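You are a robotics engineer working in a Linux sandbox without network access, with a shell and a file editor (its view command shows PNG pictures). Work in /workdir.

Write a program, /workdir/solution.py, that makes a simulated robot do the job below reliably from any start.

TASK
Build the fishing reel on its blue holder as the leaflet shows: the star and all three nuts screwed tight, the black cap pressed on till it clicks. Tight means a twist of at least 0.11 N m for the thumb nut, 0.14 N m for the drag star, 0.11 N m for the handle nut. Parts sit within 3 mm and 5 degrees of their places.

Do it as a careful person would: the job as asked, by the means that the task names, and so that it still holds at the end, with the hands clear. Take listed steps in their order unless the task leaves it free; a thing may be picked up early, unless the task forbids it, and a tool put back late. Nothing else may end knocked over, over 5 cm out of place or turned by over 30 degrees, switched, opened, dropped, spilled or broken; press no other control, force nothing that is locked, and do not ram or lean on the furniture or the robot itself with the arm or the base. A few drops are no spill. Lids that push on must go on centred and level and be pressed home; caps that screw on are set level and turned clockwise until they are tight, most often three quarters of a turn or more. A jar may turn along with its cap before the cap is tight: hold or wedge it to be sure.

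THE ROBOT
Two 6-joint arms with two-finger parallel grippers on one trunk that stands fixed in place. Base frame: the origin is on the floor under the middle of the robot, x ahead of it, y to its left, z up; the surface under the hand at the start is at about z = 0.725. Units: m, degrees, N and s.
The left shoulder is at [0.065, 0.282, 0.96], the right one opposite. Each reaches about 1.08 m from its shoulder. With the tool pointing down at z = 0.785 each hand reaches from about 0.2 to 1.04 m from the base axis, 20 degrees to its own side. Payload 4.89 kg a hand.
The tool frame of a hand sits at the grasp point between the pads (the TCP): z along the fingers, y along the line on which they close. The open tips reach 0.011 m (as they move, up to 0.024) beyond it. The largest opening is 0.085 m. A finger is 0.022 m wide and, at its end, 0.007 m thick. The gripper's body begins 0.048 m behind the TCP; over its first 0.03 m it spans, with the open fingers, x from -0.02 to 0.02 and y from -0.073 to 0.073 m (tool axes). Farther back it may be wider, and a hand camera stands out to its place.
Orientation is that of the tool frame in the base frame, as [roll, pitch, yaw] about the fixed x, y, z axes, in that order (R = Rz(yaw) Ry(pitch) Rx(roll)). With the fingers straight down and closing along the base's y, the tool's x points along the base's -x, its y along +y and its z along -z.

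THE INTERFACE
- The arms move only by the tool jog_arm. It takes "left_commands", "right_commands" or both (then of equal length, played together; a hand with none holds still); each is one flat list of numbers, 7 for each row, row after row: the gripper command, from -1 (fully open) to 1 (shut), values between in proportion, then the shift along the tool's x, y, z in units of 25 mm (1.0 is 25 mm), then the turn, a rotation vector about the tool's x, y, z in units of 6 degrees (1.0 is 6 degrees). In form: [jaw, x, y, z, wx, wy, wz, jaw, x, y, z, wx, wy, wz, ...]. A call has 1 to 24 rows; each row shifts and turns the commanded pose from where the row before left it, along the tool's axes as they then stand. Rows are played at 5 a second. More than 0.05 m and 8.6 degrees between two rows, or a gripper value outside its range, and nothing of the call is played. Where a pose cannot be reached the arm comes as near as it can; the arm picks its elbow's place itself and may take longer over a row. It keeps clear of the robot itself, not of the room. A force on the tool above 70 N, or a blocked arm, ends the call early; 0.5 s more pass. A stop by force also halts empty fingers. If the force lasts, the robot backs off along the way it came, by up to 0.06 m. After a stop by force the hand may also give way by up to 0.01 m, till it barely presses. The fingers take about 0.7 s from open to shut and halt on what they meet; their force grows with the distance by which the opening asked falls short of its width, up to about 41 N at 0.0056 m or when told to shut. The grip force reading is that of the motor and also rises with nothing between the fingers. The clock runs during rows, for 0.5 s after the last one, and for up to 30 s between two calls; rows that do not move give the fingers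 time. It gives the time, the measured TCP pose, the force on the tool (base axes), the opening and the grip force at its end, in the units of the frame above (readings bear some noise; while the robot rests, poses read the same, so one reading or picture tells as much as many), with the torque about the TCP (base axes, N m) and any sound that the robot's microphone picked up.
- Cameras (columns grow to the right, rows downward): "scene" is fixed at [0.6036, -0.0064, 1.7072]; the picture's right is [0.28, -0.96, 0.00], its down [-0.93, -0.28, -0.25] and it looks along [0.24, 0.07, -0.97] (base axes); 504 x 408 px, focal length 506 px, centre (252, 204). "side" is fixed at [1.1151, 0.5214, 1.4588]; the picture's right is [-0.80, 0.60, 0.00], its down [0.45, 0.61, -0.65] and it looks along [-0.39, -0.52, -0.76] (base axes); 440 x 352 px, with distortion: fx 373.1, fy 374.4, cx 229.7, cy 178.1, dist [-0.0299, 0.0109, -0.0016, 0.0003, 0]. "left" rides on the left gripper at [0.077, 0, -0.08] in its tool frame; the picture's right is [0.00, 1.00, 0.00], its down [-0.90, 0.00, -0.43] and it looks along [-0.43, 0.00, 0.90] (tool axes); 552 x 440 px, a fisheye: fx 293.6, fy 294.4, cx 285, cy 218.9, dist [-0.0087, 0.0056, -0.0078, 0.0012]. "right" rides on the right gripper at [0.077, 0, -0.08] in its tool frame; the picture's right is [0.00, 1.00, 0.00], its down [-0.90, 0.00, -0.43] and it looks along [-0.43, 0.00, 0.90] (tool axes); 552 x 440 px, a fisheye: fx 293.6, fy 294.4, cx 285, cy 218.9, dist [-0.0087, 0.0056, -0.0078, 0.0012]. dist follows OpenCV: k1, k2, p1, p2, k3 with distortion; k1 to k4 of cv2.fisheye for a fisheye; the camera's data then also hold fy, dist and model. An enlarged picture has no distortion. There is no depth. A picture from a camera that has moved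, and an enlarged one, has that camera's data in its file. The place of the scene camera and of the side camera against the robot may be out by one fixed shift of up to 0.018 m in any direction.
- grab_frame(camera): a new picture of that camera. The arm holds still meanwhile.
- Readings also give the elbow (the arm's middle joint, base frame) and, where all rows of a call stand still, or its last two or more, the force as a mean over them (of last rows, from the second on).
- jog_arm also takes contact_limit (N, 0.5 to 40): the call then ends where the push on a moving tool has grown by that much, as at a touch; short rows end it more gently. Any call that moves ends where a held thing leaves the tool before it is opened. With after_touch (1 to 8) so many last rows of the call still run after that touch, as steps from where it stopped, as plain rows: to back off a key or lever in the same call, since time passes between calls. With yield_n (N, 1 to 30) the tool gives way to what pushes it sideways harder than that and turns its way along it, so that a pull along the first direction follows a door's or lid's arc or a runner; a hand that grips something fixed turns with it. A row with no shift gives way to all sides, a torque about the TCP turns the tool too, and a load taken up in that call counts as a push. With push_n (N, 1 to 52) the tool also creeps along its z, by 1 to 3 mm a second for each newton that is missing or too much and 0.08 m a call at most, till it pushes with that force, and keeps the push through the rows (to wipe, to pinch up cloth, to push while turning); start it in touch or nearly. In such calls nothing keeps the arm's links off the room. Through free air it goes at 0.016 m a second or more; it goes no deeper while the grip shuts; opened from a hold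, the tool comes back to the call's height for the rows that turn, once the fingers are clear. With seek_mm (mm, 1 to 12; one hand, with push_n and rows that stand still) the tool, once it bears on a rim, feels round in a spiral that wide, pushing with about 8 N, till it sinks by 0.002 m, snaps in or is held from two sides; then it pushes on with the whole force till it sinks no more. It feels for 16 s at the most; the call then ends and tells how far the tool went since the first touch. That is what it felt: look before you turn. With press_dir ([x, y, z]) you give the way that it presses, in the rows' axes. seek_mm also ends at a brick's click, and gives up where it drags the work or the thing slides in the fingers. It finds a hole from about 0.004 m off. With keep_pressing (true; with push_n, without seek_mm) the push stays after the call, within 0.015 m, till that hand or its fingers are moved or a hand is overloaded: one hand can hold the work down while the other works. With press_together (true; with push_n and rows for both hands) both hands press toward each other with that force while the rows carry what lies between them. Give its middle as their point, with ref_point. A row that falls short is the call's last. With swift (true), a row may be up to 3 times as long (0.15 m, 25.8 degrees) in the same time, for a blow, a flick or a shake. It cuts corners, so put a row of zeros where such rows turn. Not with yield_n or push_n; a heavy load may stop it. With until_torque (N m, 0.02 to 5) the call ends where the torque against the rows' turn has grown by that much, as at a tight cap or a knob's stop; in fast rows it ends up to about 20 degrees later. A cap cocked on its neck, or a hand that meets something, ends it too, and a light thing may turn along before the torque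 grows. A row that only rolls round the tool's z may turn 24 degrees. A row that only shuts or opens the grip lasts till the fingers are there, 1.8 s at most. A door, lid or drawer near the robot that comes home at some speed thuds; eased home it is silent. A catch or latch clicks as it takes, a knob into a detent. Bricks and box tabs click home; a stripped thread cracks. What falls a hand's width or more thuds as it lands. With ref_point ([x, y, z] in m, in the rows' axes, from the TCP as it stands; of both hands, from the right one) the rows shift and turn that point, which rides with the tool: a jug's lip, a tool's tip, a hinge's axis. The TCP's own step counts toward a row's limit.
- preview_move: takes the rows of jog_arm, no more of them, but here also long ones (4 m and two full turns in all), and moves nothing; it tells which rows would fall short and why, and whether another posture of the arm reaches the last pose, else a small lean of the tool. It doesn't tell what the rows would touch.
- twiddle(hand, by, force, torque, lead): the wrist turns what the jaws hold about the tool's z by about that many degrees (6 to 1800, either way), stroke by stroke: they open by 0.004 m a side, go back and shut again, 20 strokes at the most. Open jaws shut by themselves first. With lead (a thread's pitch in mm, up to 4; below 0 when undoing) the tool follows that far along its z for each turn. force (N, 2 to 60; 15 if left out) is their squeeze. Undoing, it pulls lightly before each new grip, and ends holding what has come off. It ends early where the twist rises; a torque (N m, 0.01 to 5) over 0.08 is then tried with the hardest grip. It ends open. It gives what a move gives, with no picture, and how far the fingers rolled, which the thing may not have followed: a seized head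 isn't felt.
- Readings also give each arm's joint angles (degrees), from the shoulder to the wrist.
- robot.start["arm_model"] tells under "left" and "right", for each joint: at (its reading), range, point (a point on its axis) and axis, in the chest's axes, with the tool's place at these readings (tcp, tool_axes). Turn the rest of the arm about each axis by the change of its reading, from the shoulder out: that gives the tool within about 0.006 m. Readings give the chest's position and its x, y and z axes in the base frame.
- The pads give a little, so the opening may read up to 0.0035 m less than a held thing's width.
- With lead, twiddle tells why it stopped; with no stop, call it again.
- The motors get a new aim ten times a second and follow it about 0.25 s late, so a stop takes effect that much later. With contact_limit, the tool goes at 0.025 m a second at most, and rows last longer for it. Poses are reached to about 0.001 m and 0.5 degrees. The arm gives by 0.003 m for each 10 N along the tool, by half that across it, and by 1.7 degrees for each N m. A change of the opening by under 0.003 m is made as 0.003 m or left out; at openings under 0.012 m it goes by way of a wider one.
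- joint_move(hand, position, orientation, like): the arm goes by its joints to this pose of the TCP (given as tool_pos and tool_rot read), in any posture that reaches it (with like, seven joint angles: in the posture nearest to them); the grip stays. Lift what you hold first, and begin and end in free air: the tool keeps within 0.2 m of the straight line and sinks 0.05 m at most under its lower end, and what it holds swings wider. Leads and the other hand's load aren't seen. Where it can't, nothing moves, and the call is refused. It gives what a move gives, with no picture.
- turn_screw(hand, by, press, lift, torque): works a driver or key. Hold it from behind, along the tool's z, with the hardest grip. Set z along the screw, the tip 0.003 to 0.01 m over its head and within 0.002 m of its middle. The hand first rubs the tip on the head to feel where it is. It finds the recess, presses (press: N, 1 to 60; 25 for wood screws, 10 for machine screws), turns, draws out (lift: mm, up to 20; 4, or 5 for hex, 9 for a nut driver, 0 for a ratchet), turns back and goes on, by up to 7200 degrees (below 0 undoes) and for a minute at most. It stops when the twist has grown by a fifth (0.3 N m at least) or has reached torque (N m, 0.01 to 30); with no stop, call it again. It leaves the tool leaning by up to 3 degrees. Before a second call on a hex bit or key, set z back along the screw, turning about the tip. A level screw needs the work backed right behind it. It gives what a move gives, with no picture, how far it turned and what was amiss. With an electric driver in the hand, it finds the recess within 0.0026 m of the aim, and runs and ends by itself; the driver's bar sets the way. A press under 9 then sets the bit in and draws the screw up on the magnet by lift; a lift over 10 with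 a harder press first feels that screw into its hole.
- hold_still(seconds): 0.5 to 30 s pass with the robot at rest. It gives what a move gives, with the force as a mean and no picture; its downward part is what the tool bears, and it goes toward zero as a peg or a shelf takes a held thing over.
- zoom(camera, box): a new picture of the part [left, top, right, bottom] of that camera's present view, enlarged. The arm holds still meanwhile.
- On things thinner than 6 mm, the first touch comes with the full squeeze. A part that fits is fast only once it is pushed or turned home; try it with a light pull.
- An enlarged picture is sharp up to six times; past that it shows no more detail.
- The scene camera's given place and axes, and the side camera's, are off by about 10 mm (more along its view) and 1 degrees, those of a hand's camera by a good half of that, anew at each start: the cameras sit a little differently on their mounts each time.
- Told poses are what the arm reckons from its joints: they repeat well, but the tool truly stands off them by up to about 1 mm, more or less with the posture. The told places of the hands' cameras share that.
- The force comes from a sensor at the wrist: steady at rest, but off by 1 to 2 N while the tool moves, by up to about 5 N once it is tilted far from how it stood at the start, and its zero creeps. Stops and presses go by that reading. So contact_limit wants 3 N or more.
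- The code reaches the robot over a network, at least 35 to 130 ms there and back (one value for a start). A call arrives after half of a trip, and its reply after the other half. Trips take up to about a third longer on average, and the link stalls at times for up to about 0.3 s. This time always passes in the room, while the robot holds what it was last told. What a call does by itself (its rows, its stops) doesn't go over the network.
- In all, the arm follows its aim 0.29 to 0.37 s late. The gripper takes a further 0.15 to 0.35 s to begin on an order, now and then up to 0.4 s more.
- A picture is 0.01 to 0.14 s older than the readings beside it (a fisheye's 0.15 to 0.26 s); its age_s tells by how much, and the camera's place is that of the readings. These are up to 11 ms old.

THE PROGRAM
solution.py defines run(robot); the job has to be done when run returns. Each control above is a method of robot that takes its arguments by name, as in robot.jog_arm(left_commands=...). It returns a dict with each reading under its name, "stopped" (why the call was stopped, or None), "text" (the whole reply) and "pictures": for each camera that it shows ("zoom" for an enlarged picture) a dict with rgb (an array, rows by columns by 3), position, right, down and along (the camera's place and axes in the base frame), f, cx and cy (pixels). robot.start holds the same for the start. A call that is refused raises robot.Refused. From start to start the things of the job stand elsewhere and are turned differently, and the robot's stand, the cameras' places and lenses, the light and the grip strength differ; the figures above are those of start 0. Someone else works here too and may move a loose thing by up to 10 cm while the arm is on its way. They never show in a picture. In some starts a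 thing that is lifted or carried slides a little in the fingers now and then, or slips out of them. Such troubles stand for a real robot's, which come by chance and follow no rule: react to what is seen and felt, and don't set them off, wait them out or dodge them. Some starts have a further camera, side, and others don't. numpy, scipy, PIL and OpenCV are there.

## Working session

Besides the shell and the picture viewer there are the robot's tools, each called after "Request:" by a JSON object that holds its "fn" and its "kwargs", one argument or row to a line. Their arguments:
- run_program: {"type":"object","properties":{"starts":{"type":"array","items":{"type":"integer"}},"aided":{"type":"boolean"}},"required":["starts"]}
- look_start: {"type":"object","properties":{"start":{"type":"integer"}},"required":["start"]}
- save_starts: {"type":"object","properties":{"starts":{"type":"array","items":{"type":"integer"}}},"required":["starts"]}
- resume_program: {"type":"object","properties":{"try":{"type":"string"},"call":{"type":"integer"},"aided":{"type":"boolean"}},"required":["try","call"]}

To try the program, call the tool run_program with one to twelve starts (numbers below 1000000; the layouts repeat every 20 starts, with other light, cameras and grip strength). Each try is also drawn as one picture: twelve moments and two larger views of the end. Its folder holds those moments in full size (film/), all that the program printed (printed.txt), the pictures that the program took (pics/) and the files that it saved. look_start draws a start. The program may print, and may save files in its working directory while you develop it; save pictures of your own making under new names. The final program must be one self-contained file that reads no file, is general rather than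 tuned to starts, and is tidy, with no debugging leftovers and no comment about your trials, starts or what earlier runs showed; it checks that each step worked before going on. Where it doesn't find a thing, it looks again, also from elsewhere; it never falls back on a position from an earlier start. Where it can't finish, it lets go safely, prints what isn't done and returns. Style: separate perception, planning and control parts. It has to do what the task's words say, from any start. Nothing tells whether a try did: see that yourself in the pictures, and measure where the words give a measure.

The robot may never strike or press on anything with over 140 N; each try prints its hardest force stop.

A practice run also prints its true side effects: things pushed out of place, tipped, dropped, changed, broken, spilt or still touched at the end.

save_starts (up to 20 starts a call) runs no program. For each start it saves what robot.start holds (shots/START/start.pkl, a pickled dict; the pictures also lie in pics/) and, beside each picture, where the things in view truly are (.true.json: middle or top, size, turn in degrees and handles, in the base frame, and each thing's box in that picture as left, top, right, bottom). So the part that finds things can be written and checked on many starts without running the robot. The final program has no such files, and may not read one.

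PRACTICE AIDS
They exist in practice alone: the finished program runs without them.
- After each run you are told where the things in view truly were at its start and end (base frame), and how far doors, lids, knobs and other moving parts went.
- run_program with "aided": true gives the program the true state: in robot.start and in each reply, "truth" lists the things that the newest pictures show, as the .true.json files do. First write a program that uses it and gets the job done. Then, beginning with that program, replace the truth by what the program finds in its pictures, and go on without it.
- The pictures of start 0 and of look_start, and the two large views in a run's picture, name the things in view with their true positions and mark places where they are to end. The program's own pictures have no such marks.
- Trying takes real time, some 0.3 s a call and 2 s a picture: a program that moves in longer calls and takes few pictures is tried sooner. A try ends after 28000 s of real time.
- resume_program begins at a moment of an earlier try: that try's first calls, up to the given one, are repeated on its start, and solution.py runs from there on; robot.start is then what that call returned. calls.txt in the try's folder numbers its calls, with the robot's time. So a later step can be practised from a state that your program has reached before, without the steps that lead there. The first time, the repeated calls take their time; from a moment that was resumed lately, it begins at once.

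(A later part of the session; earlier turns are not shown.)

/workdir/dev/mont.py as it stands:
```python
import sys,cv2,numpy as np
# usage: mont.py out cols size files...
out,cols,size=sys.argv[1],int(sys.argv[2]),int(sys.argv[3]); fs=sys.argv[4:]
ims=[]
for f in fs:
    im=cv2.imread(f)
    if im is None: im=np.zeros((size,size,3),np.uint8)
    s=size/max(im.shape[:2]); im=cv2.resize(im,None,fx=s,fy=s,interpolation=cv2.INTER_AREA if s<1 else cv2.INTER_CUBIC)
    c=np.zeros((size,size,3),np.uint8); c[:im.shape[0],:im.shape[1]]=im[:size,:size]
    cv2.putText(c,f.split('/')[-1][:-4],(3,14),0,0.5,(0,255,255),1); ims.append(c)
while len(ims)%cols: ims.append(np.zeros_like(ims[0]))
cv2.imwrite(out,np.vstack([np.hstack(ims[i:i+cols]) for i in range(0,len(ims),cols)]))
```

Request:
{"fn": "run_program", "kwargs": {
  "starts": [0]
}}

```text
start 0: the program ran to its end; ended at 107 s after 88 calls; force stops 0; side effects: none; picture: runs/007_start0/film.png
truly, at the start (base frame, m): braid spool middle [0.894, 0.156, 0.765], turned -5.0 degrees; drive plate middle [0.9, 0.291, 0.786], turned -90.0 degrees; pinion middle [0.765, 0.06, 0.744], turned 80.0 degrees; ratchet wheel middle [0.81, 0.23, 0.745], turned -90.0 degrees; main gear middle [0.81, 0.305, 0.747], turned -90.0 degrees; carbon washer middle [0.73, 0.32, 0.746], turned -90.0 degrees; steel washer middle [0.73, 0.196, 0.746], turned -90.0 degrees; carbon washer middle [0.73, 0.258, 0.746], turned -90.0 degrees; steel washer middle [0.73, 0.134, 0.746], turned -90.0 degrees; spacer sleeve middle [0.77, 0.186, 0.747], turned -81.0 degrees; side cover middle [0.926, -0.067, 0.757], turned 107.0 degrees; crank handle middle [0.884, -0.246, 0.751], turned 152.0 degrees; thumb nut middle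 [0.79, -0.023, 0.743], turned 28.0 degrees; thumb nut middle [0.839, 0.14, 0.743], turned 156.0 degrees; spool cap middle [0.78, -0.212, 0.744], turned 10.0 degrees; drag star middle [0.81, -0.155, 0.746], turned -90.0 degrees
truly, at the end (base frame, m): braid spool middle [0.894, 0.156, 0.765], turned -5.0 degrees; drive plate middle [0.9, 0.291, 0.786], turned -90.0 degrees; pinion middle [0.765, 0.06, 0.744], turned 80.0 degrees; ratchet wheel middle [0.81, 0.23, 0.745], turned -90.0 degrees; main gear middle [0.81, 0.305, 0.747], turned -90.0 degrees; carbon washer middle [0.73, 0.32, 0.746], turned -90.0 degrees; steel washer middle [0.73, 0.196, 0.746], turned -90.0 degrees; carbon washer middle [0.73, 0.258, 0.746], turned -90.0 degrees; steel washer middle [0.73, 0.134, 0.746], turned -90.0 degrees; spacer sleeve middle [0.77, 0.186, 0.747], turned -81.0 degrees; side cover middle [0.926, -0.067, 0.757], turned 107.0 degrees; crank handle middle [0.884, -0.246, 0.751], turned 152.0 degrees; thumb nut middle [0.79, -0.023, 0.743], turned 28.0 degrees; thumb nut middle [0.839, 0.14, 0.743], turned 156.0 degrees; spool cap middle [0.78, -0.212, 0.744], turned 10.0 degrees; drag star middle [0.81, -0.155, 0.746], turned -90.0 degrees
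5, 0.9002] [-180.0, 0.0, 180.0] [-0.5, -0.1, -1.0] 0.0851 0.1 None [] 15.2
y+.2 19.7 [0.6994, 0.2805, 0.9002] [-180.0, 0.0, 180.0] [-0.5, 0.1, -0.9] 0.0851 0.0 None [] 16.1
y+.2 20.6 [0.6994, 0.2805, 0.9002] [-180.0, 0.0, 180.0] [-0.4, 0.0, -0.9] 0.0851 0.0 None [] 16.8
roll 22.0 [0.6995, 0.2804, 0.9003] [-179.9, 0.0, 107.9] [0.2, 0.0, -0.6] 0.0851 0.0 None [] 17.9
hold 23.6 [0.6996, 0.2806, 0.9001] [-179.9, 0.0, 108.1] [0.2, 0.1, -0.3] 0.0851 0.1 None [] 19.3
roll 24.9 [0.6996, 0.2805, 0.9002] [180.0, 0.1, -179.7] [-0.1, 0.0, -0.5] 0.0851 0.1 None [] 20.1
hold 26.5 [0.6996, 0.2806, 0.9001] [-180.0, 0.0, -179.9] [-0.2, 0.5, -0.4] 0.0851 0.1 None [] 21.1
cal 29.3 [0.7298, 0.2579, 0.7971] [-180.0, 0.0, -179.9] [-0.3, 0.1, -0.2] 0.0851 0.1 None [] 23.0
cal 33.1 [0.7298, 0.2579, 0.7971] [-180.0, 0.1, -120.0] [0.3, 0.5, -0.2] 0.0851 0.2 None [] 26.6
cal 36.9 [0.7299, 0.2578, 0.7972] [179.9, 0.1, -59.8] [0.0, 0.6, -0.2] 0.0851 0.0 None [] 30.0
cal 43.1 [0.7302, 0.2575, 0.7971] [-179.9, 0.1, 120.1] [-0.1, 0.3, 0.1] 0.0851 0.0 None [] 35.7
cal 46.9 [0.7301, 0.2581, 0.797] [-179.9, 0.2, 59.9] [-0.5, 0.4, -0.1] 0.0851 0.0 None [] 39.6
cal 51.9 [0.7298, 0.2578, 0.8665] [180.0, 0.1, -180.0] [-0.3, 0.6, -0.8] 0.0851 0.1 None [] 44.1
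cal 55.5 [0.7302, 0.2584, 0.8067] [-179.9, 25.0, 180.0] [1.0, 0.0, -0.4] 0.0851 0.2 None [] 47.8
cal 59.5 [0.7297, 0.2582, 0.8066] [-179.9, 24.9, 120.0] [1.4, 0.1, -0.1] 0.0851 0.1 None [] 51.8
cal 64.7 [0.7296, 0.2581, 0.8067] [-179.9, 25.0, -119.9] [0.1, 0.7, -0.5] 0.0851 0.0 None [] 56.8
cal 68.7 [0.7303, 0.258, 0.8067] [180.0, -20.0, -180.0] [-0.7, 0.5, -0.5] 0.0851 0.0 None [] 60.5
cal 72.6 [0.7299, 0.2582, 0.8666] [-179.9, 24.9, -179.9] [1.0, -0.1, -0.4] 0.0851 0.1 None [] 64.6
jaw-1 80.4 [0.62, 0.1196, 0.9501] [-179.8, 0.1, 89.9] [0.0, 0.7, -0.2] 0.0851 0.0 None [] 72.6
jaw0 83.7 [0.62, 0.1196, 0.9501] [-179.8, 0.1, 89.9] [0.3, 0.4, -0.3] 0.0422 0.1 None [] 76.0
jaw0.6 86.7 [0.62, 0.1196, 0.9501] [-179.8, 0.1, 89.9] [0.2, 0.5, -0.5] 0.0176 0.1 None [] 79.1
jaw1 89.9 [0.62, 0.1196, 0.9501] [-179.8, 0.1, 89.9] [0.4, 0.7, -0.5] 0.0 28.8 None [] 82.3
jaw-1 96.1 [0.6201, 0.1196, 0.9503] [-179.9, 0.1, 180.0] [0.0, 0.4, -0.9] 0.0851 0.2 None [] 88.0
jaw0 99.5 [0.6201, 0.1196, 0.9503] [-179.9, 0.1, 180.0] [-0.1, 0.4, -1.1] 0.0422 0.1 None [] 91.9
jaw0.6 102.5 [0.6201, 0.1196, 0.9503] [-179.9, 0.1, 180.0] [-0.2, 0.5, -0.8] 0.0173 0.0 None [] 95.3
jaw1 105.6 [0.6201, 0.1196, 0.9503] [-179.9, 0.1, 180.0] [-0.3, 0.4, -0.8] 0.0 29.2 None [] 98.8
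```

```bash
cd /workdir/runs/007_start0; head -34 printed.txt; python3 ../../dev/mont.py /workdir/tmp/m1.png 4 400 f-90_-1.png f-90_0.png f-90_0.6.png f-90_1.png f0_-1.png f0_0.png f0_1.png hand_all.png $(ls pics/0[5-9]*_left.png | head -4); python3 -c "
import pickle,numpy as np,sys
sys.path.insert(0,'/workdir/dev'); from explib import *
np.set_printoptions(precision=4,suppress=True)
L=pickle.load(open('log.pkl','rb'))
last=None
for n,k,r in L:
    if n=='zoom' and k['camera']=='left':
        p=r['pictures']['zoom']; R=mat(last['left_tool_rot']); P=np.array(last['left_tool_pos'])
        print(R.T@(p['position']-P), R.T@p['along'], R.T@p['right'], p['f'], list(r.keys()))
    elif 'left_tool_pos' in r: last=r
"
```

```text
jm 2.6 [0.7003, 0.2802, 0.8997] [-180.0, -0.1, -180.0] [0.4, 0.1, -0.3] 0.0851 0.2 None [] 2.0
hold 4.3 [0.7, 0.2801, 0.9] [-180.0, 0.0, -180.0] [0.1, -0.2, -0.2] 0.0851 0.1 None [] 3.2
zero 5.2 [0.7, 0.28, 0.9] [-180.0, 0.0, -180.0] [0.4, -0.1, 0.0] 0.0851 0.1 None [] 3.9
zero 6.3 [0.7, 0.2801, 0.9] [-180.0, 0.0, -180.0] [0.3, -0.1, -0.2] 0.0851 0.1 None [] 5.0
zero 7.3 [0.7, 0.2801, 0.9] [-180.0, 0.0, -180.0] [-0.2, -0.3, -0.2] 0.0851 0.1 None [] 5.8
zero 8.2 [0.7, 0.2801, 0.9] [-180.0, 0.0, -180.0] [0.1, -0.2, 0.1] 0.0851 0.0 None [] 6.5
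time: 8.2
left_tool_pos: [0.7, 0.2801, 0.9]
left_tool_rot: [-180.0, 0.0, -180.0]
left_wrist_force: [0.1, -0.2, 0.1]
left_mean force: [0.1, -0.14, -0.25]
left_wrist_torque: [0.04, 0.01, 0.01]
left_width: 0.0851
left_finger_force: 0.0
left_joint angles: [0.5, 28.1, 0.0, 91.4, 119.5, 90.0, 0.5]
left_elbow: [0.2602, 0.411, 1.335]
right_tool_pos: [0.55, -0.4001, 1.0502]
right_tool_rot: [-180.0, 0.0, 180.0]
right_wrist_force: [0.1, -0.1, -0.3]
right_mean force: [0.11, -0.23, -0.23]
right_wrist_torque: [0.02, 0.02, 0.0]
right_width: 0.0851
right_finger_force: 0.0
right_joint angles: [-13.5, -1.2, 0.0, 104.9, 103.7, 90.0, -13.5]
right_elbow: [0.0529, -0.411, 1.3849]
left joints allow a turn about the tool's z of: [170.0, -170.0]
chest position: [0.0001, -0.0001, 0.9601]
chest axes: [[1.0, 0.0, 0.0], [0.0, 1.0, 0.0], [0.0, 0.0, 1.0]]
x+ 9.3 [0.65, 0.2802, 0.9005] [-180.0, 0.1, -180.0] [-0.3, -0.2, -0.6] 0.0851 0.1 None [] 7.4
x+ 10.2 [0.5999, 0.28, 0.8997] [-180.0, 0.2, 180.0] [-0.2, 0.6, 0.3] 0.0851 0.1 None [] 8.2
x+ 11.3 [0.5498, 0.28, 0.8995] [-180.0, 0.1, 180.0] [-0.1, -0.3, -0.2] 0.0851 0.1 None [] 9.3
hold 13.0 [0.5497, 0.28, 0.8996] [-180.0, 0.0, -180.0] [0.1, 0.0, -0.1] 0.0851 0.0 None [] 10.6
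x- 14.3 [0.7002, 0.28, 0.9003] [-180.0, -0.2, -180.0] [-0.4, 0.3, -0.6] 0.0851 0.1 None [] 11.7
hold 15.9 [0.6999, 0.2801, 0.9003] [-180.0, 0.0, 180.0] [-0.6, 0.6, -0.6] 0.0851 0.1 None [] 12.9
[ 0.0761  0.     -0.0803] [-0.4298  0.0001  0.903 ] [-0.0001  1.     -0.0001] 1617.2 ['stopped', 'text', '5.51 times; it has an f, cx and cy of its own', 'pictures']
[ 0.0765 -0.0006 -0.0805] [-0.4294  0.0014  0.9032] [ 0.0002  1.     -0.0014] 1617.2 ['stopped', 'text', '5.51 times; it has an f, cx and cy of its own', 'pictures']
[ 0.0772 -0.0005 -0.0803] [-0.4304 -0.0003  0.9026] [-0.0003  1.      0.0002] 1617.2 ['stopped', 'text', '5.51 times; it has an f, cx and cy of its own', 'pictures']
[ 0.0767  0.0008 -0.0803] [-0.4299 -0.0002  0.9029] [0.0003 1.     0.0004] 1613.0 ['stopped', 'text', '5.49 times; it has an f, cx and cy of its own', 'pictures']
[ 0.0775  0.0007 -0.0805] [-0.4298 -0.0011  0.9029] [-0.0004  0.9999  0.0011] 1613.0 ['stopped', 'text', '5.49 times; it has an f, cx and cy of its own', 'pictures']
[ 0.0758  0.0004 -0.0802] [-0.4295 -0.0003  0.9031] [0.0004 1.     0.0006] 2059.2 ['stopped', 'text', '7.01 times; it has an f, cx and cy of its own', 'pictures']
[ 0.0758  0.0001 -0.0799] [-0.4288  0.0018  0.9034] [ 0.0008  1.     -0.0016] 1536.7 ['stopped', 'text', '5.23 times; it has an f, cx and cy of its own', 'pictures']
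[ 0.0764  0.001  -0.08  ] [-0.4301  0.0001  0.9028] [0.0003 1.     0.0001] 1540.5 ['stopped', 'text', '5.25 times; it has an f, cx and cy of its own', 'pictures']
[ 0.0763 -0.0009 -0.08  ] [-0.4304  0.0019  0.9027] [ 0.0003  1.     -0.0021] 1536.7 ['stopped', 'text', '5.23 times; it has an f, cx and cy of its own', 'pictures']
[ 0.0762  0.0002 -0.0805] [-0.4301  0.0004  0.9027] [0.0011 1.     0.0002] 1760.0 ['stopped', 'text', '5.99 times; it has an f, cx and cy of its own', 'pictures']
[ 0.0759  0.0002 -0.0799] [-0.4301  0.0006  0.9028] [ 0.0013  1.     -0.0001] 1883.4 ['stopped', 'text', '6.41 times; it has an f, cx and cy of its own', 'pictures']
```

View /workdir/tmp/m1.png

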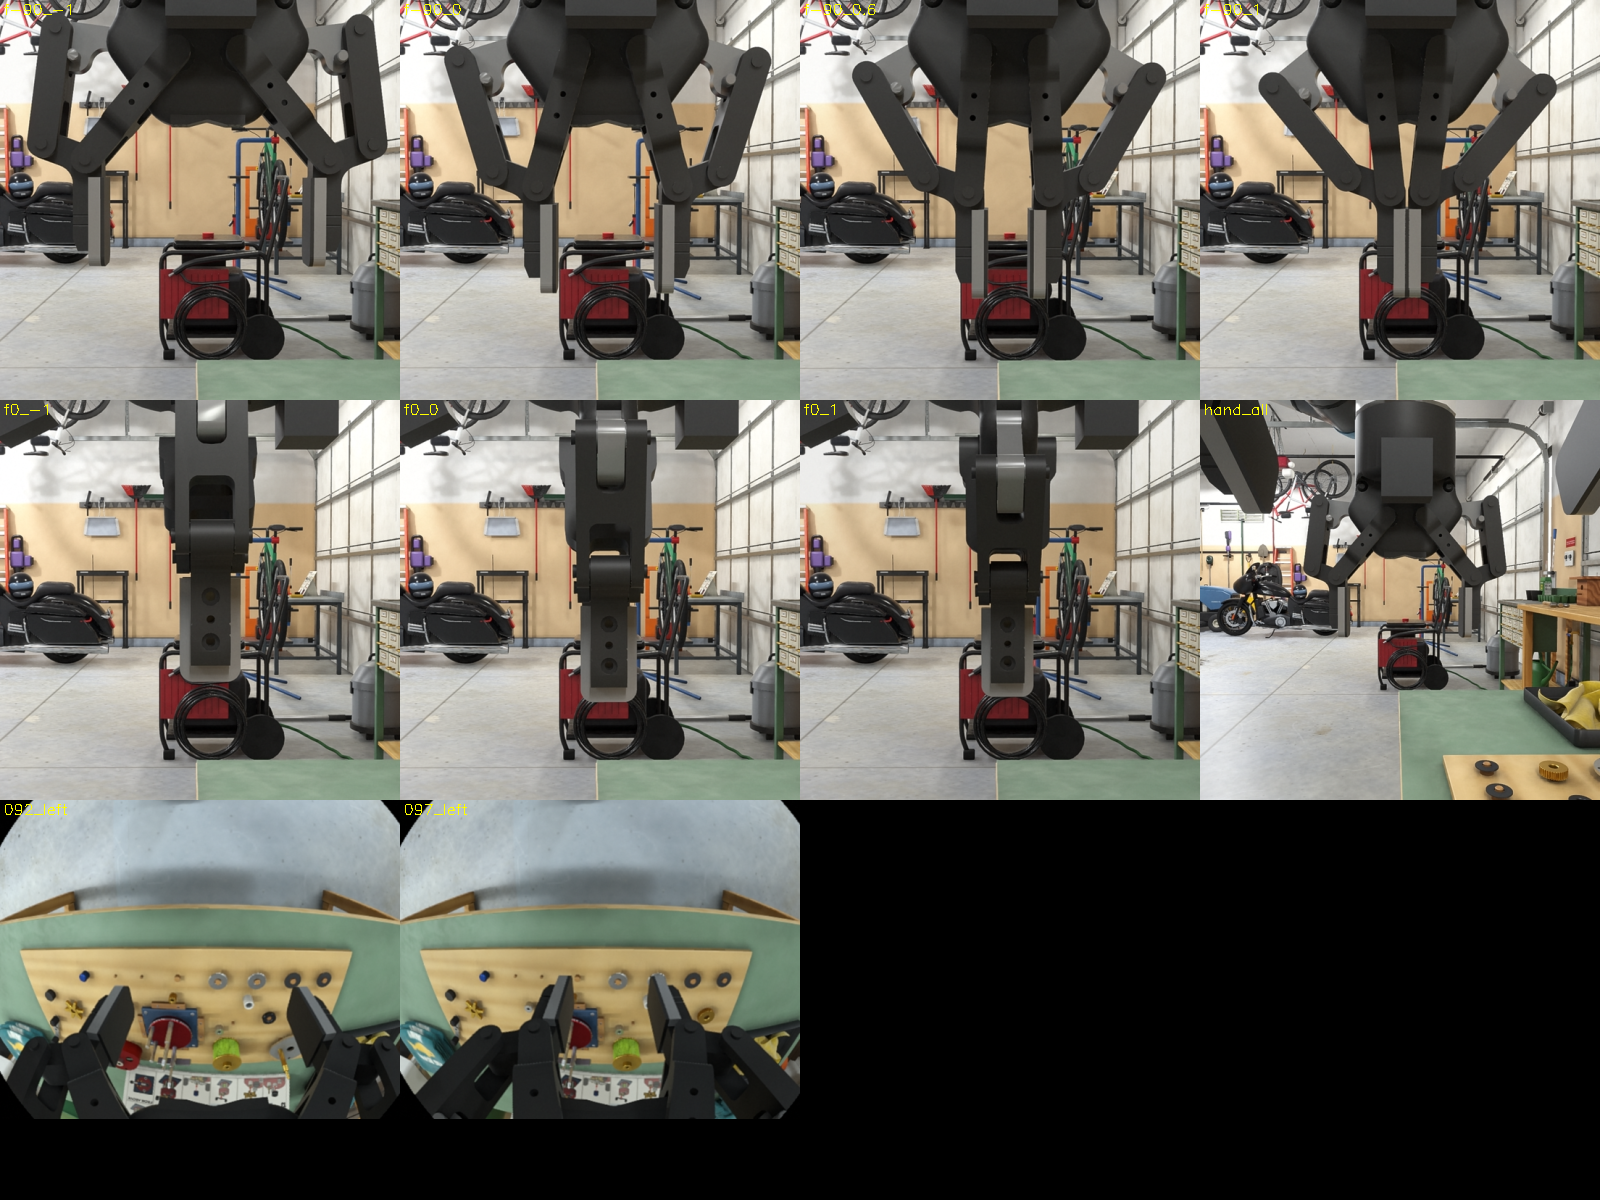

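```bash
cd /workdir/runs/007_start0; sed -n 35,39p printed.txt; cat > /workdir/dev/cal1.py <<'EOF'
import pickle,numpy as np,sys,cv2
sys.path.insert(0,'/workdir/dev'); from explib import *
from scipy.optimize import least_squares
from scipy.ndimage import map_coordinates
np.set_printoptions(precision=3,suppress=True,linewidth=200)
L=pickle.load(open(sys.argv[1],'rb'))
views=[]
for n,k,r in L:
    if n=='zoom' and k['camera']=='left': views.append((r['pictures']['zoom'],mat(last['left_tool_rot']),np.array(last['left_tool_pos'])))
    elif 'left_tool_pos' in r: last=r
obs=[]
for p,R,P in views:
    g=p['rgb'].astype(np.float32)
    m=(g.max(2)<90).astype(np.uint8)
    n,lab,st,ce=cv2.connectedComponentsWithStats(m)
    i=max(range(1,n),key=lambda i:st[i,4]*(np.hypot(*(ce[i]-276))<120))
    c=max(cv2.findContours((lab==i).astype(np.uint8),cv2.RETR_EXTERNAL,cv2.CHAIN_APPROX_NONE)[0],key=len)[:,0].astype(float)
    c=cv2.convexHull(c.astype(np.float32))[:,0]
    (ex,ey),(a,b),an=cv2.fitEllipse(c)
    t=np.linspace(0,2*np.pi,120,endpoint=False); an=np.radians(an); Q=np.array([[np.cos(an),-np.sin(an)],[np.sin(an),np.cos(an)]])
    pts=np.c_[a/2*np.cos(t),b/2*np.sin(t)]@Q.T+[ex,ey]; nr=np.c_[np.cos(t)/a,np.sin(t)/b]@Q.T; nr/=np.linalg.norm(nr,axis=1)[:,None]
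    s=np.arange(-8,8.01,0.25); S=pts[:,None]+s[None,:,None]*nr[:,None]
    pr=map_coordinates(cv2.GaussianBlur(g[...,0],(0,0),1.0),[S[...,1],S[...,0]],order=1)
    d=np.gradient(pr,axis=1); w=np.maximum(d-0.5*d.max(1,keepdims=True),0)
    obs.append(pts+nr*((w*s).sum(1)/w.sum(1))[:,None])
al=np.radians(25.46); M=np.array([[0,1,0],[-np.cos(al),0,-np.sin(al)],[-np.sin(al),0,np.cos(al)]])
def res(x,mode,per=False,off=None):
    out=[]
    for j,((p,R,P),u) in enumerate(zip(views,obs)):
        C=np.array([p['right'],p['down'],p['along']]).T
        if mode=='cam': o=p['position']
        if mode=='tool': C=R@M.T; o=P+R@CAM_P
        if mode=='mix': o=P+C@M@CAM_P
        o=o+C@x[:3]*1e-3; C=C@Rot.from_rotvec(x[3:6]*1e-3).as_matrix()
        d=np.c_[(u[:,0]-p['cx'])/p['f'],(u[:,1]-p['cy'])/p['f'],np.ones(len(u))]@C.T
        c=x[6:9]*1e-3+(0 if off is None else off*1e-3)
        rr=[]
        for dz in (0,-x[10]*1e-3):
            X=o+d*((c[2]+dz-o[2])/d[:,2])[:,None]; rr.append(np.linalg.norm(X[:,:2]-c[:2],axis=1)*1e3-x[9])
        out.append(np.minimum(*rr))
    return out if per else np.concatenate(out)
for mode in ['cam','tool','mix']:
    s=least_squares(res,[0,0,0,0,0,0,730,258,747,15,2],args=(mode,),loss='soft_l1',f_scale=0.1)
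    print(mode,s.x,'rms',np.sqrt(np.mean(s.fun**2)))
    for j in range(len(views)):
        q=least_squares(lambda o:res(s.x,mode,True,o)[j],np.zeros(3),loss='soft_l1',f_scale=0.05)
        print('   ',q.x,round(np.sqrt(np.mean(q.fun**2)),3),end='')
    print()
EOF
python3 /workdir/dev/cal1.py log.pkl
```

```text
y+.2 16.9 [0.6999, 0.2801, 0.9003] [-180.0, 0.0, 180.0] [-0.5, 0.4, -0.4] 0.0851 0.0 None [] 13.8
y+.2 17.8 [0.6999, 0.2801, 0.9003] [-180.0, 0.0, 180.0] [-0.7, 0.1, -0.4] 0.0851 0.1 None [] 14.5
y+.2 18.8 [0.6994, 0.2805, 0.9002] [-180.0, 0.0, 180.0] [-0.5, -0.1, -1.0] 0.0851 0.1 None [] 15.2
y+.2 19.7 [0.6994, 0.2805, 0.9002] [-180.0, 0.0, 180.0] [-0.5, 0.1, -0.9] 0.0851 0.0 None [] 16.1
y+.2 20.6 [0.6994, 0.2805, 0.9002] [-180.0, 0.0, 180.0] [-0.4, 0.0, -0.9] 0.0851 0.0 None [] 16.8/workdir/dev/cal1.py:25: RuntimeWarning: invalid value encountered in divide
  obs.append(pts+nr*((w*s).sum(1)/w.sum(1))[:,None])
Traceback (most recent call last):
  File "/workdir/dev/cal1.py", line 43, in <module>
    s=least_squares(res,[0,0,0,0,0,0,730,258,747,15,2],args=(mode,),loss='soft_l1',f_scale=0.1)
ValueError: Residuals are not finite in the initial point.
```

```bash
cd /workdir/runs/007_start0; python3 ../../dev/mont.py /workdir/tmp/m1.png 6 250 cal?.png cal10.png; sed -i 's/m=(g.max(2)<90)/m=(g[...,0]<75)/; s/w=np.maximum(d-0.5\*d.max(1,keepdims=True),0)/w=np.maximum(d-0.5*d.max(1,keepdims=True),0)+1e-9/' /workdir/dev/cal1.py;  python3 /workdir/dev/cal1.py log.pkl
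```

```text
cam [ -2.259   7.008   7.42  -10.021  -4.083  -7.021 730.714 258.06  746.964  14.967   1.182] rms 0.08548395148395178
    [ 0.182 -0.166  0.02 ] 0.015    [ 0.011 -0.114  0.217] 0.015    [ 0.044 -0.072  0.191] 0.014    [ 0.02  -0.171 -0.178] 0.015    [-0.03 -0.05 -0.1 ] 0.014    [ 0.018  0.024 -0.184] 0.014    [-0.03   0.041 -0.039] 0.016    [ 0.102  0.004 -0.097] 0.016    [-0.068 -0.061  0.076] 0.016    [-0.116  0.131 -0.098] 0.015    [ 0.073 -0.045 -0.011] 0.065
tool [ -2.229   6.166   7.433 -14.843  -3.647  -6.264 729.99  257.901 746.191  15.005   1.336] rms 0.11743258906398568
    [0.083 0.036 0.155] 0.016    [ 0.122 -0.001  0.162] 0.015    [ 0.167 -0.09   0.203] 0.015    [ 0.011 -0.194 -0.107] 0.015    [ 0.056 -0.204 -0.141] 0.014    [-0.031  0.006 -0.143] 0.015    [-0.054 -0.005 -0.002] 0.019    [-0.095  0.028 -0.073] 0.017    [-0.14   0.077 -0.029] 0.018    [-0.309  0.084  0.188] 0.015    [ 0.281 -0.011 -0.249] 0.065
mix [ -2.454   5.999   7.269 -15.494  -2.177  -5.908 729.948 257.925 746.082  15.029   1.357] rms 0.12157961009594104
    [0.092 0.012 0.184] 0.017    [ 0.085 -0.032  0.173] 0.018    [ 0.225 -0.105  0.25 ] 0.016    [ 0.019 -0.209 -0.074] 0.016    [ 0.057 -0.169 -0.116] 0.015    [-0.014  0.017 -0.239] 0.015    [-0.05   0.029 -0.063] 0.021    [-0.074 -0.011 -0.077] 0.018    [-0.178  0.108 -0.019] 0.023    [-0.27   0.085  0.227] 0.015    [ 0.372 -0.032 -0.354] 0.065
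```

View /workdir/tmp/m1.png

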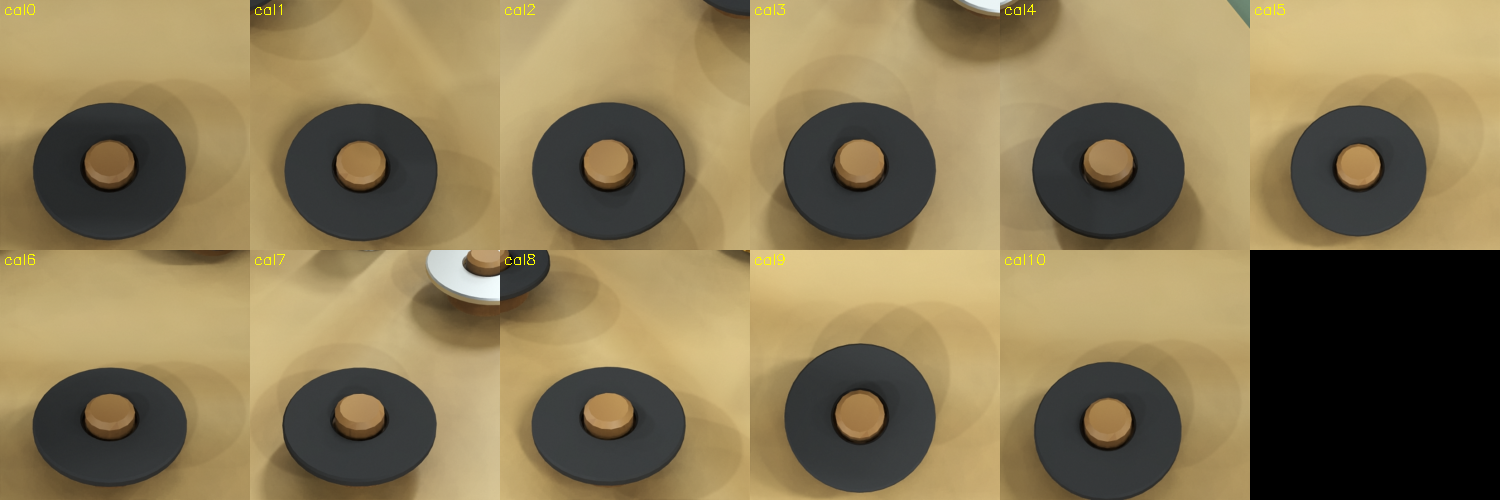

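```bash
cd /workdir
cat > solution.py <<'EOF'
import sys,time; sys.path.insert(0,'/workdir/dev')
from explib import *
np.set_printoptions(precision=4,suppress=True)
def run(robot):
    t0=time.time()
    print('start',t0%1000)
    def show(tag,r,h='left'):
        print(tag,r['time'],r[h+'_tool_pos'],r[h+'_tool_rot'],r[h+'_wrist_force'],r[h+'_width'],r[h+'_finger_force'],r['stopped'],round(time.time()-t0,1))
    def jog(tag,rows,**k):
        r=robot.jog_arm(left_commands=list(np.ravel(rows).astype(float)),**k); show(tag,r); return r
    T={t['name']:t['centre'] for t in robot.start['truth']['things']} if isinstance(robot.start['truth'],dict) else {t['name']:t['centre'] for t in robot.start['truth']}
    g=T['main gear']
    r=robot.joint_move(hand='left', position=[g[0]-0.04,g[1]-0.04,0.80], orientation=[180,0,180]); show('jm',r)
    for i in range(8): jog('y.15',[0.7,0,0.006,0,0,0,0])
    jog('updown',[[0.7,0,0,-1,0,0,0],[0.7,0,0,1,0,0,0]])
    jog('updown',[[0.7,0,0,-1,0,0,0],[0.7,0,0,1,0,0,0]])
    for i in range(4): jog('x.4',[0.7,0.016,0,0,0,0,0])
    jog('down',[0.7,0,0,1.2,0,0,0])
    r=jog('touch',[[0.7,0,0,0.1,0,0,0]]*8,contact_limit=3); print(r['text'][:300])
    jog('zero',[0.7,0,0,0,0,0,0])
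    jog('press2',[0.7,0,0,0.08,0,0,0])
    jog('press2',[0.7,0,0,0.08,0,0,0])
    jog('zero',[0.7,0,0,0,0,0,0])
    jog('zero',[0.7,0,0,0,0,0,0])
    show('hold',robot.hold_still(seconds=1))
    jog('up1',[0.7,0,0,-0.04,0,0,0])
    jog('up10',[0.7,0,0,-0.4,0,0,0])
    jog('fast',[[0.7,0,0,0.4,0,0,0]]*2,contact_limit=3)
    jog('up10',[0.7,0,0,-0.4,0,0,0])
    for j in (0.2,0.25,0.3,0.5,0.45,0.8,0.85,0.9): jog(f'jaw{j}',[j,0,0,0,0,0,0])
    print('end',time.time()%1000)
EOF
```

```text
(no output)
```

Request:
{"fn": "run_program", "kwargs": {
  "starts": [0,1],
  "aided": true
}}

```text
start 0: the program ran to its end; ended at 41 s after 35 calls; force stops 0; side effects: none; picture: runs/008_start0/film.png
truly, at the start (base frame, m): braid spool middle [0.894, 0.156, 0.765], turned -5.0 degrees; drive plate middle [0.9, 0.291, 0.786], turned -90.0 degrees; pinion middle [0.765, 0.06, 0.744], turned 80.0 degrees; ratchet wheel middle [0.81, 0.23, 0.745], turned -90.0 degrees; main gear middle [0.81, 0.305, 0.747], turned -90.0 degrees; carbon washer middle [0.73, 0.32, 0.746], turned -90.0 degrees; steel washer middle [0.73, 0.196, 0.746], turned -90.0 degrees; carbon washer middle [0.73, 0.258, 0.746], turned -90.0 degrees; steel washer middle [0.73, 0.134, 0.746], turned -90.0 degrees; spacer sleeve middle [0.77, 0.186, 0.747], turned -81.0 degrees; side cover middle [0.926, -0.067, 0.757], turned 107.0 degrees; crank handle middle [0.884, -0.246, 0.751], turned 152.0 degrees; thumb nut middle [0.79, -0.023, 0.743], turned 28.0 degrees; thumb nut middle [0.839, 0.14, 0.743], turned 156.0 degrees; spool cap middle [0.78, -0.212, 0.744], turned 10.0 degrees; drag star middle [0.81, -0.155, 0.746], turned -90.0 degrees
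truly, at the end (base frame, m): braid spool middle [0.894, 0.156, 0.765], turned -5.0 degrees; drive plate middle [0.9, 0.291, 0.786], turned -90.0 degrees; pinion middle [0.765, 0.06, 0.744], turned 80.0 degrees; ratchet wheel middle [0.81, 0.23, 0.745], turned -90.0 degrees; main gear middle [0.81, 0.305, 0.747], turned -90.0 degrees; carbon washer middle [0.73, 0.32, 0.746], turned -90.0 degrees; steel washer middle [0.73, 0.196, 0.746], turned -90.0 degrees; carbon washer middle [0.73, 0.258, 0.746], turned -90.0 degrees; steel washer middle [0.73, 0.134, 0.746], turned -90.0 degrees; spacer sleeve middle [0.77, 0.186, 0.747], turned -81.0 degrees; side cover middle [0.926, -0.067, 0.757], turned 107.0 degrees; crank handle middle [0.884, -0.246, 0.751], turned 152.0 degrees; thumb nut middle [0.79, -0.023, 0.743], turned 28.0 degrees; thumb nut middle [0.839, 0.14, 0.743], turned 156.0 degrees; spool cap middle [0.78, -0.212, 0.744], turned 10.0 degrees; drag star middle [0.81, -0.155, 0.746], turned -90.0 degrees
180.0] [-0.2, -0.1, -0.5] 0.0125 0.1 None 13.5
touch 19.1 [0.7684, 0.2652, 0.7613] [180.0, 0.0, -180.0] [-0.5, 0.1, 0.3] 0.0125 0.0 stopped in row 6 (left hand): the force on the tool changed by as much as was asked; the commanded pose now lies on the row's line, as far along as the tool got 19.7
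time: 19.1
left_tool_pos: [0.7684, 0.2652, 0.7613]
left_tool_rot: [180.0, 0.0, -180.0]
left_wrist_force: [-0.5, 0.1, 0.3]
left_wrist_torque: [0.0, -0.06, 0.03]
left_width: 0.0125
left_finger_force: 0.0
left_joint angles: [1.7, 46.7, 0.0, 82.6, 129.3, 90.0, 1.6]
left_elbow: [0.369, 0.4041, 1.2518]
ri
zero 20.0 [0.7684, 0.2652, 0.7613] [180.0, 0.0, -180.0] [-0.6, 0.2, -0.4] 0.0125 0.0 None 26.7
press2 20.9 [0.7684, 0.2652, 0.7613] [180.0, 0.0, -180.0] [-1.7, 0.3, 3.9] 0.0125 0.4 None 32.8
press2 21.9 [0.7684, 0.2652, 0.7613] [180.0, 0.0, -180.0] [-3.0, 0.8, 8.4] 0.0125 0.0 None 38.8
zero 22.8 [0.7684, 0.2652, 0.7613] [180.0, 0.0, -180.0] [-3.0, 0.8, 8.2] 0.0125 0.7 None 43.7
zero 23.8 [0.7684, 0.2652, 0.7613] [180.0, 0.0, -180.0] [-3.2, 0.7, 8.1] 0.0125 0.0 None 48.3
hold 25.4 [0.7684, 0.2652, 0.7613] [180.0, 0.0, -180.0] [-2.7, 0.8, 8.1] 0.0125 0.0 None 56.7
up1 26.3 [0.7684, 0.2652, 0.7613] [180.0, 0.0, -180.0] [-2.4, 0.8, 6.3] 0.0125 0.1 None 61.7
up10 27.2 [0.7685, 0.2654, 0.7683] [180.0, 0.0, -180.0] [-1.0, 0.0, -0.5] 0.0125 0.0 None 64.6
fast 28.6 [0.7683, 0.2654, 0.7614] [180.0, 0.0, -180.0] [0.6, -0.1, 0.7] 0.0125 0.4 stopped in row 2 (left hand): the force on the tool changed by as much as was asked; the commanded pose now lies on the row's line, as far along as the tool got 69.3
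up10 29.5 [0.7679, 0.2654, 0.7711] [180.0, 0.0, -180.0] [0.0, 0.1, -1.0] 0.0125 0.1 None 72.1
jaw0.2 30.8 [0.7679, 0.2654, 0.7712] [180.0, 0.0, -180.0] [-0.3, 0.3, -0.5] 0.0346 0.1 None 73.1
jaw0.25 32.4 [0.7679, 0.2653, 0.7712] [180.0, 0.0, -180.0] [-0.3, 0.1, -1.0] 0.0314 0.0 None 74.3
jaw0.3 33.3 [0.7679, 0.2653, 0.7712] [180.0, 0.0, -180.0] [-0.5, 0.2, -0.8] 0.0314 0.0 None 75.1
jaw0.5 34.7 [0.7679, 0.2653, 0.7712] [180.0, 0.0, -180.0] [-0.3, 0.1, -0.7] 0.0211 0.0 None 76.2
jaw0.45 36.3 [0.7679, 0.2653, 0.7712] [180.0, 0.0, -180.0] [-0.2, 0.0, -0.8] 0.0243 0.0 None 77.4
jaw0.8 37.6 [0.7679, 0.2653, 0.7712] [180.0, 0.0, -180.0] [-0.3, 0.0, -0.7] 0.009 0.1 None 78.3
jaw0.85 39.5 [0.7679, 0.2654, 0.7712] [180.0, 0.0, -180.0] [-0.3, 0.0, -1.0] 0.0061 0.0 None 79.7
jaw0.9 41.1 [0.7679, 0.2654, 0.7712] [180.0, 0.0, -180.0] [-0.4, 0.0, -0.7] 0.0048 0.2 None 80.9
end 603.1907258033752

start 1: the program ran to its end; ended at 42 s after 35 calls; force stops 0; side effects: none; picture: runs/008_start1/film.png
truly, at the start (base frame, m): braid spool middle [0.855, 0.125, 0.765], turned -90.0 degrees; drive plate middle [0.85, 0.241, 0.786], turned -90.0 degrees; pinion middle [0.881, -0.061, 0.744], turned 129.0 degrees; ratchet wheel middle [0.76, 0.18, 0.745], turned -90.0 degrees; main gear middle [0.76, 0.255, 0.747], turned -90.0 degrees; carbon washer middle [0.68, 0.27, 0.746], turned -90.0 degrees; steel washer middle [0.68, 0.146, 0.746], turned -90.0 degrees; carbon washer middle [0.68, 0.208, 0.746], turned -90.0 degrees; steel washer middle [0.68, 0.084, 0.746], turned -90.0 degrees; spacer sleeve middle [0.866, -0.001, 0.747], turned 53.0 degrees; side cover middle [0.848, -0.131, 0.757], turned -90.0 degrees; crank handle middle [0.875, -0.292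, 0.751], turned 14.0 degrees; thumb nut middle [0.662, -0.175, 0.743], turned 59.0 degrees; thumb nut middle [0.689, -0.058, 0.743], turned -84.0 degrees; spool cap middle [0.713, -0.205, 0.744], turned -83.0 degrees; drag star middle [0.76, -0.205, 0.746], turned -90.0 degrees
truly, at the end (base frame, m): braid spool middle [0.855, 0.125, 0.765], turned -90.0 degrees; drive plate middle [0.85, 0.241, 0.786], turned -90.0 degrees; pinion middle [0.881, -0.061, 0.744], turned 129.0 degrees; ratchet wheel middle [0.76, 0.18, 0.745], turned -90.0 degrees; main gear middle [0.76, 0.255, 0.747], turned -90.0 degrees; carbon washer middle [0.68, 0.27, 0.746], turned -90.0 degrees; steel washer middle [0.68, 0.146, 0.746], turned -90.0 degrees; carbon washer middle [0.68, 0.208, 0.746], turned -90.0 degrees; steel washer middle [0.68, 0.084, 0.746], turned -90.0 degrees; spacer sleeve middle [0.866, -0.001, 0.747], turned 53.0 degrees; side cover middle [0.848, -0.132, 0.757], turned -90.0 degrees; crank handle middle [0.875, -0.292, 0.751], turned 14.0 degrees; thumb nut middle [0.662, -0.175, 0.743], turned 59.0 degrees; thumb nut middle [0.689, -0.058, 0.743], turned -84.0 degrees; spool cap middle [0.713, -0.205, 0.744], turned -83.0 degrees; drag star middle [0.76, -0.205, 0.746], turned -90.0 degrees
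0.0] [-0.1, -0.2, -0.3] 0.0125 0.1 None 14.0
touch 19.5 [0.7184, 0.2155, 0.7617] [180.0, 0.0, -180.0] [0.1, -0.6, 0.9] 0.0125 0.0 stopped in row 6 (left hand): the force on the tool changed by as much as was asked; the commanded pose now lies on the row's line, as far along as the tool got 19.7
time: 19.5
left_tool_pos: [0.7184, 0.2155, 0.7617]
left_tool_rot: [180.0, 0.0, -180.0]
left_wrist_force: [0.1, -0.6, 0.9]
left_wrist_torque: [0.09, -0.01, 0.01]
left_width: 0.0125
left_finger_force: 0.0
left_joint angles: [6.0, 42.9, 0.0, 90.1, 133.1, 90.0, 6.0]
left_elbow: [0.3471, 0.383, 1.2709]
r
zero 20.4 [0.7184, 0.2155, 0.7617] [180.0, 0.0, -180.0] [0.0, -0.5, 0.2] 0.0125 0.0 None 26.7
press2 21.4 [0.7184, 0.2154, 0.7617] [180.0, 0.0, -180.0] [-1.1, -0.3, 4.6] 0.0125 0.1 None 32.9
press2 22.4 [0.7184, 0.2154, 0.7617] [180.0, 0.0, -180.0] [-2.5, 0.1, 8.8] 0.0125 0.4 None 38.8
zero 23.4 [0.7184, 0.2154, 0.7617] [180.0, 0.0, -180.0] [-2.5, 0.4, 9.0] 0.0125 0.6 None 43.3
zero 24.4 [0.7185, 0.2154, 0.7617] [180.0, 0.0, -180.0] [-2.2, 0.2, 8.6] 0.0125 0.2 None 47.9
hold 26.0 [0.7185, 0.2154, 0.7617] [180.0, 0.1, -180.0] [-2.4, 0.1, 8.8] 0.0125 0.4 None 55.2
up1 26.9 [0.7185, 0.2154, 0.7617] [180.0, 0.0, -180.0] [-1.6, 0.0, 6.8] 0.0125 0.1 None 60.0
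up10 27.9 [0.7185, 0.2154, 0.7686] [180.0, 0.1, -180.0] [-0.5, -0.1, 0.4] 0.0125 0.1 None 63.1
fast 29.3 [0.7185, 0.2155, 0.7616] [180.0, 0.0, -180.0] [-0.4, -0.5, 2.0] 0.0125 0.1 stopped in row 2 (left hand): the force on the tool changed by as much as was asked; the commanded pose now lies on the row's line, as far along as the tool got 67.5
up10 30.3 [0.7183, 0.2154, 0.7711] [180.0, 0.0, -180.0] [0.4, -0.9, -0.4] 0.0125 0.1 None 70.5
jaw0.2 31.7 [0.7184, 0.2154, 0.7712] [180.0, 0.0, -180.0] [0.4, -0.8, -0.6] 0.0346 0.1 None 71.4
jaw0.25 33.3 [0.7184, 0.2154, 0.7712] [180.0, 0.0, -180.0] [0.5, -0.7, -0.2] 0.0314 0.1 None 72.5
jaw0.3 34.3 [0.7184, 0.2154, 0.7712] [180.0, 0.0, -180.0] [0.4, -0.8, -0.5] 0.0314 0.0 None 73.3
jaw0.5 35.7 [0.7184, 0.2154, 0.7712] [180.0, 0.0, -180.0] [0.5, -1.0, -0.5] 0.0211 0.1 None 74.3
jaw0.45 37.4 [0.7184, 0.2154, 0.7712] [180.0, 0.0, -180.0] [0.6, -0.7, -0.5] 0.0243 0.0 None 75.5
jaw0.8 38.8 [0.7184, 0.2154, 0.7712] [180.0, 0.0, -180.0] [0.4, -1.0, -0.5] 0.009 0.1 None 76.4
jaw0.85 40.7 [0.7184, 0.2154, 0.7712] [180.0, 0.0, -180.0] [0.5, -0.8, -0.1] 0.0067 0.1 None 77.9
jaw0.9 42.4 [0.7184, 0.2154, 0.7712] [180.0, 0.0, -180.0] [0.5, -0.7, -0.2] 0.0038 0.0 None 79.0
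end 601.3307952880859
```

```bash
cd /workdir; head -17 runs/008_start0/printed.txt | cut -c1-90;  head -17 runs/008_start1/printed.txt | cut -c1-70
```

```text
start 522.2945897579193
jm 1.4 [0.7702, 0.2648, 0.8001] [180.0, -0.2, 179.9] [0.0, 0.1, 0.0] 0.0851 0.0 None 1.2
y.15 3.5 [0.7701, 0.265, 0.8002] [180.0, 0.0, -180.0] [0.1, 0.2, 0.0] 0.0125 0.0 None 3.1
y.15 4.4 [0.7702, 0.265, 0.8002] [180.0, 0.0, -180.0] [0.0, 0.3, 0.2] 0.0125 0.1 None 3.8
y.15 5.4 [0.7702, 0.265, 0.8002] [180.0, 0.0, -180.0] [0.2, 0.0, 0.0] 0.0125 0.1 None 4.6
y.15 6.3 [0.7702, 0.265, 0.8002] [180.0, 0.0, -180.0] [0.2, 0.4, 0.1] 0.0125 0.0 None 5.4
y.15 7.3 [0.7701, 0.2649, 0.8002] [180.0, 0.0, -180.0] [-0.2, 0.1, 0.1] 0.0125 0.0 None 6.
y.15 8.2 [0.77, 0.2659, 0.8003] [180.0, 0.0, -180.0] [-0.1, 0.0, 0.0] 0.0125 0.1 None 6.9
y.15 9.2 [0.77, 0.2658, 0.8003] [180.0, 0.0, -180.0] [-0.2, 0.1, -0.6] 0.0125 0.0 None 7.6
y.15 10.1 [0.77, 0.2658, 0.8003] [180.0, 0.0, -180.0] [-0.1, 0.0, -0.3] 0.0125 0.0 None 8.
updown 11.2 [0.7705, 0.2658, 0.8006] [180.0, 0.0, -180.0] [0.1, -0.6, -0.3] 0.0125 0.1 Non
updown 12.5 [0.7702, 0.2657, 0.8001] [180.0, 0.0, -180.0] [-0.4, 0.7, -0.5] 0.0125 0.1 Non
x.4 13.5 [0.77, 0.2659, 0.7999] [180.0, 0.0, -180.0] [-0.1, 0.3, -0.5] 0.0125 0.1 None 10.
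x.4 14.4 [0.769, 0.2655, 0.7998] [180.0, 0.0, -180.0] [-0.2, 0.6, 0.0] 0.0125 0.0 None 11.
x.4 15.3 [0.769, 0.2656, 0.7999] [180.0, 0.0, -180.0] [-0.3, 1.0, -0.1] 0.0125 0.1 None 12
x.4 16.3 [0.769, 0.2656, 0.7998] [180.0, 0.0, -180.0] [-0.3, 0.6, -0.1] 0.0125 0.0 None 12
down 17.2 [0.7684, 0.2655, 0.77] [180.0, 0.0, -180.0] [-0.2, -0.1, -0.5] 0.0125 0.1 None 1
start 522.2952582836151
jm 1.6 [0.72, 0.2148, 0.8001] [-180.0, -0.1, 180.0] [-0.4, -1.3, 0.5] 
y.15 3.4 [0.72, 0.2148, 0.8001] [180.0, 0.1, -180.0] [-0.4, -0.9, 0.4]
y.15 4.4 [0.72, 0.2148, 0.8001] [180.0, 0.1, -180.0] [-0.4, -0.8, 0.4]
y.15 5.4 [0.7199, 0.2148, 0.8001] [180.0, 0.1, -180.0] [-0.3, -0.8, 0.
y.15 6.3 [0.7202, 0.2153, 0.8001] [180.0, 0.1, -180.0] [-0.1, -1.0, 0.
y.15 7.3 [0.7202, 0.2152, 0.8001] [180.0, 0.0, -180.0] [-0.2, -0.9, 0.
y.15 8.5 [0.7202, 0.2152, 0.8001] [180.0, 0.0, -180.0] [-0.1, -1.2, 0.
y.15 9.5 [0.7202, 0.2152, 0.8001] [180.0, 0.0, -180.0] [-0.3, -0.9, 0.
y.15 10.5 [0.7202, 0.2152, 0.8001] [180.0, 0.0, -180.0] [-0.3, -0.9, 0
updown 11.6 [0.72, 0.2156, 0.8003] [180.0, 0.0, -180.0] [1.0, -0.2, -0
updown 12.8 [0.7201, 0.2153, 0.8001] [180.0, 0.0, -180.0] [0.3, -0.2, 
x.4 13.8 [0.72, 0.2154, 0.8001] [180.0, 0.1, -180.0] [0.3, 0.1, 0.2] 0
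x.4 14.8 [0.7189, 0.2157, 0.8001] [180.0, 0.1, -180.0] [0.1, -0.2, 0.6
x.4 15.8 [0.719, 0.2157, 0.8001] [180.0, 0.0, -180.0] [0.2, -0.1, 0.5]
x.4 16.8 [0.719, 0.2157, 0.8001] [180.0, 0.0, -180.0] [0.4, -0.1, 0.3]
down 17.7 [0.7186, 0.2158, 0.7705] [180.0, 0.0, -180.0] [-0.1, -0.2, -
```

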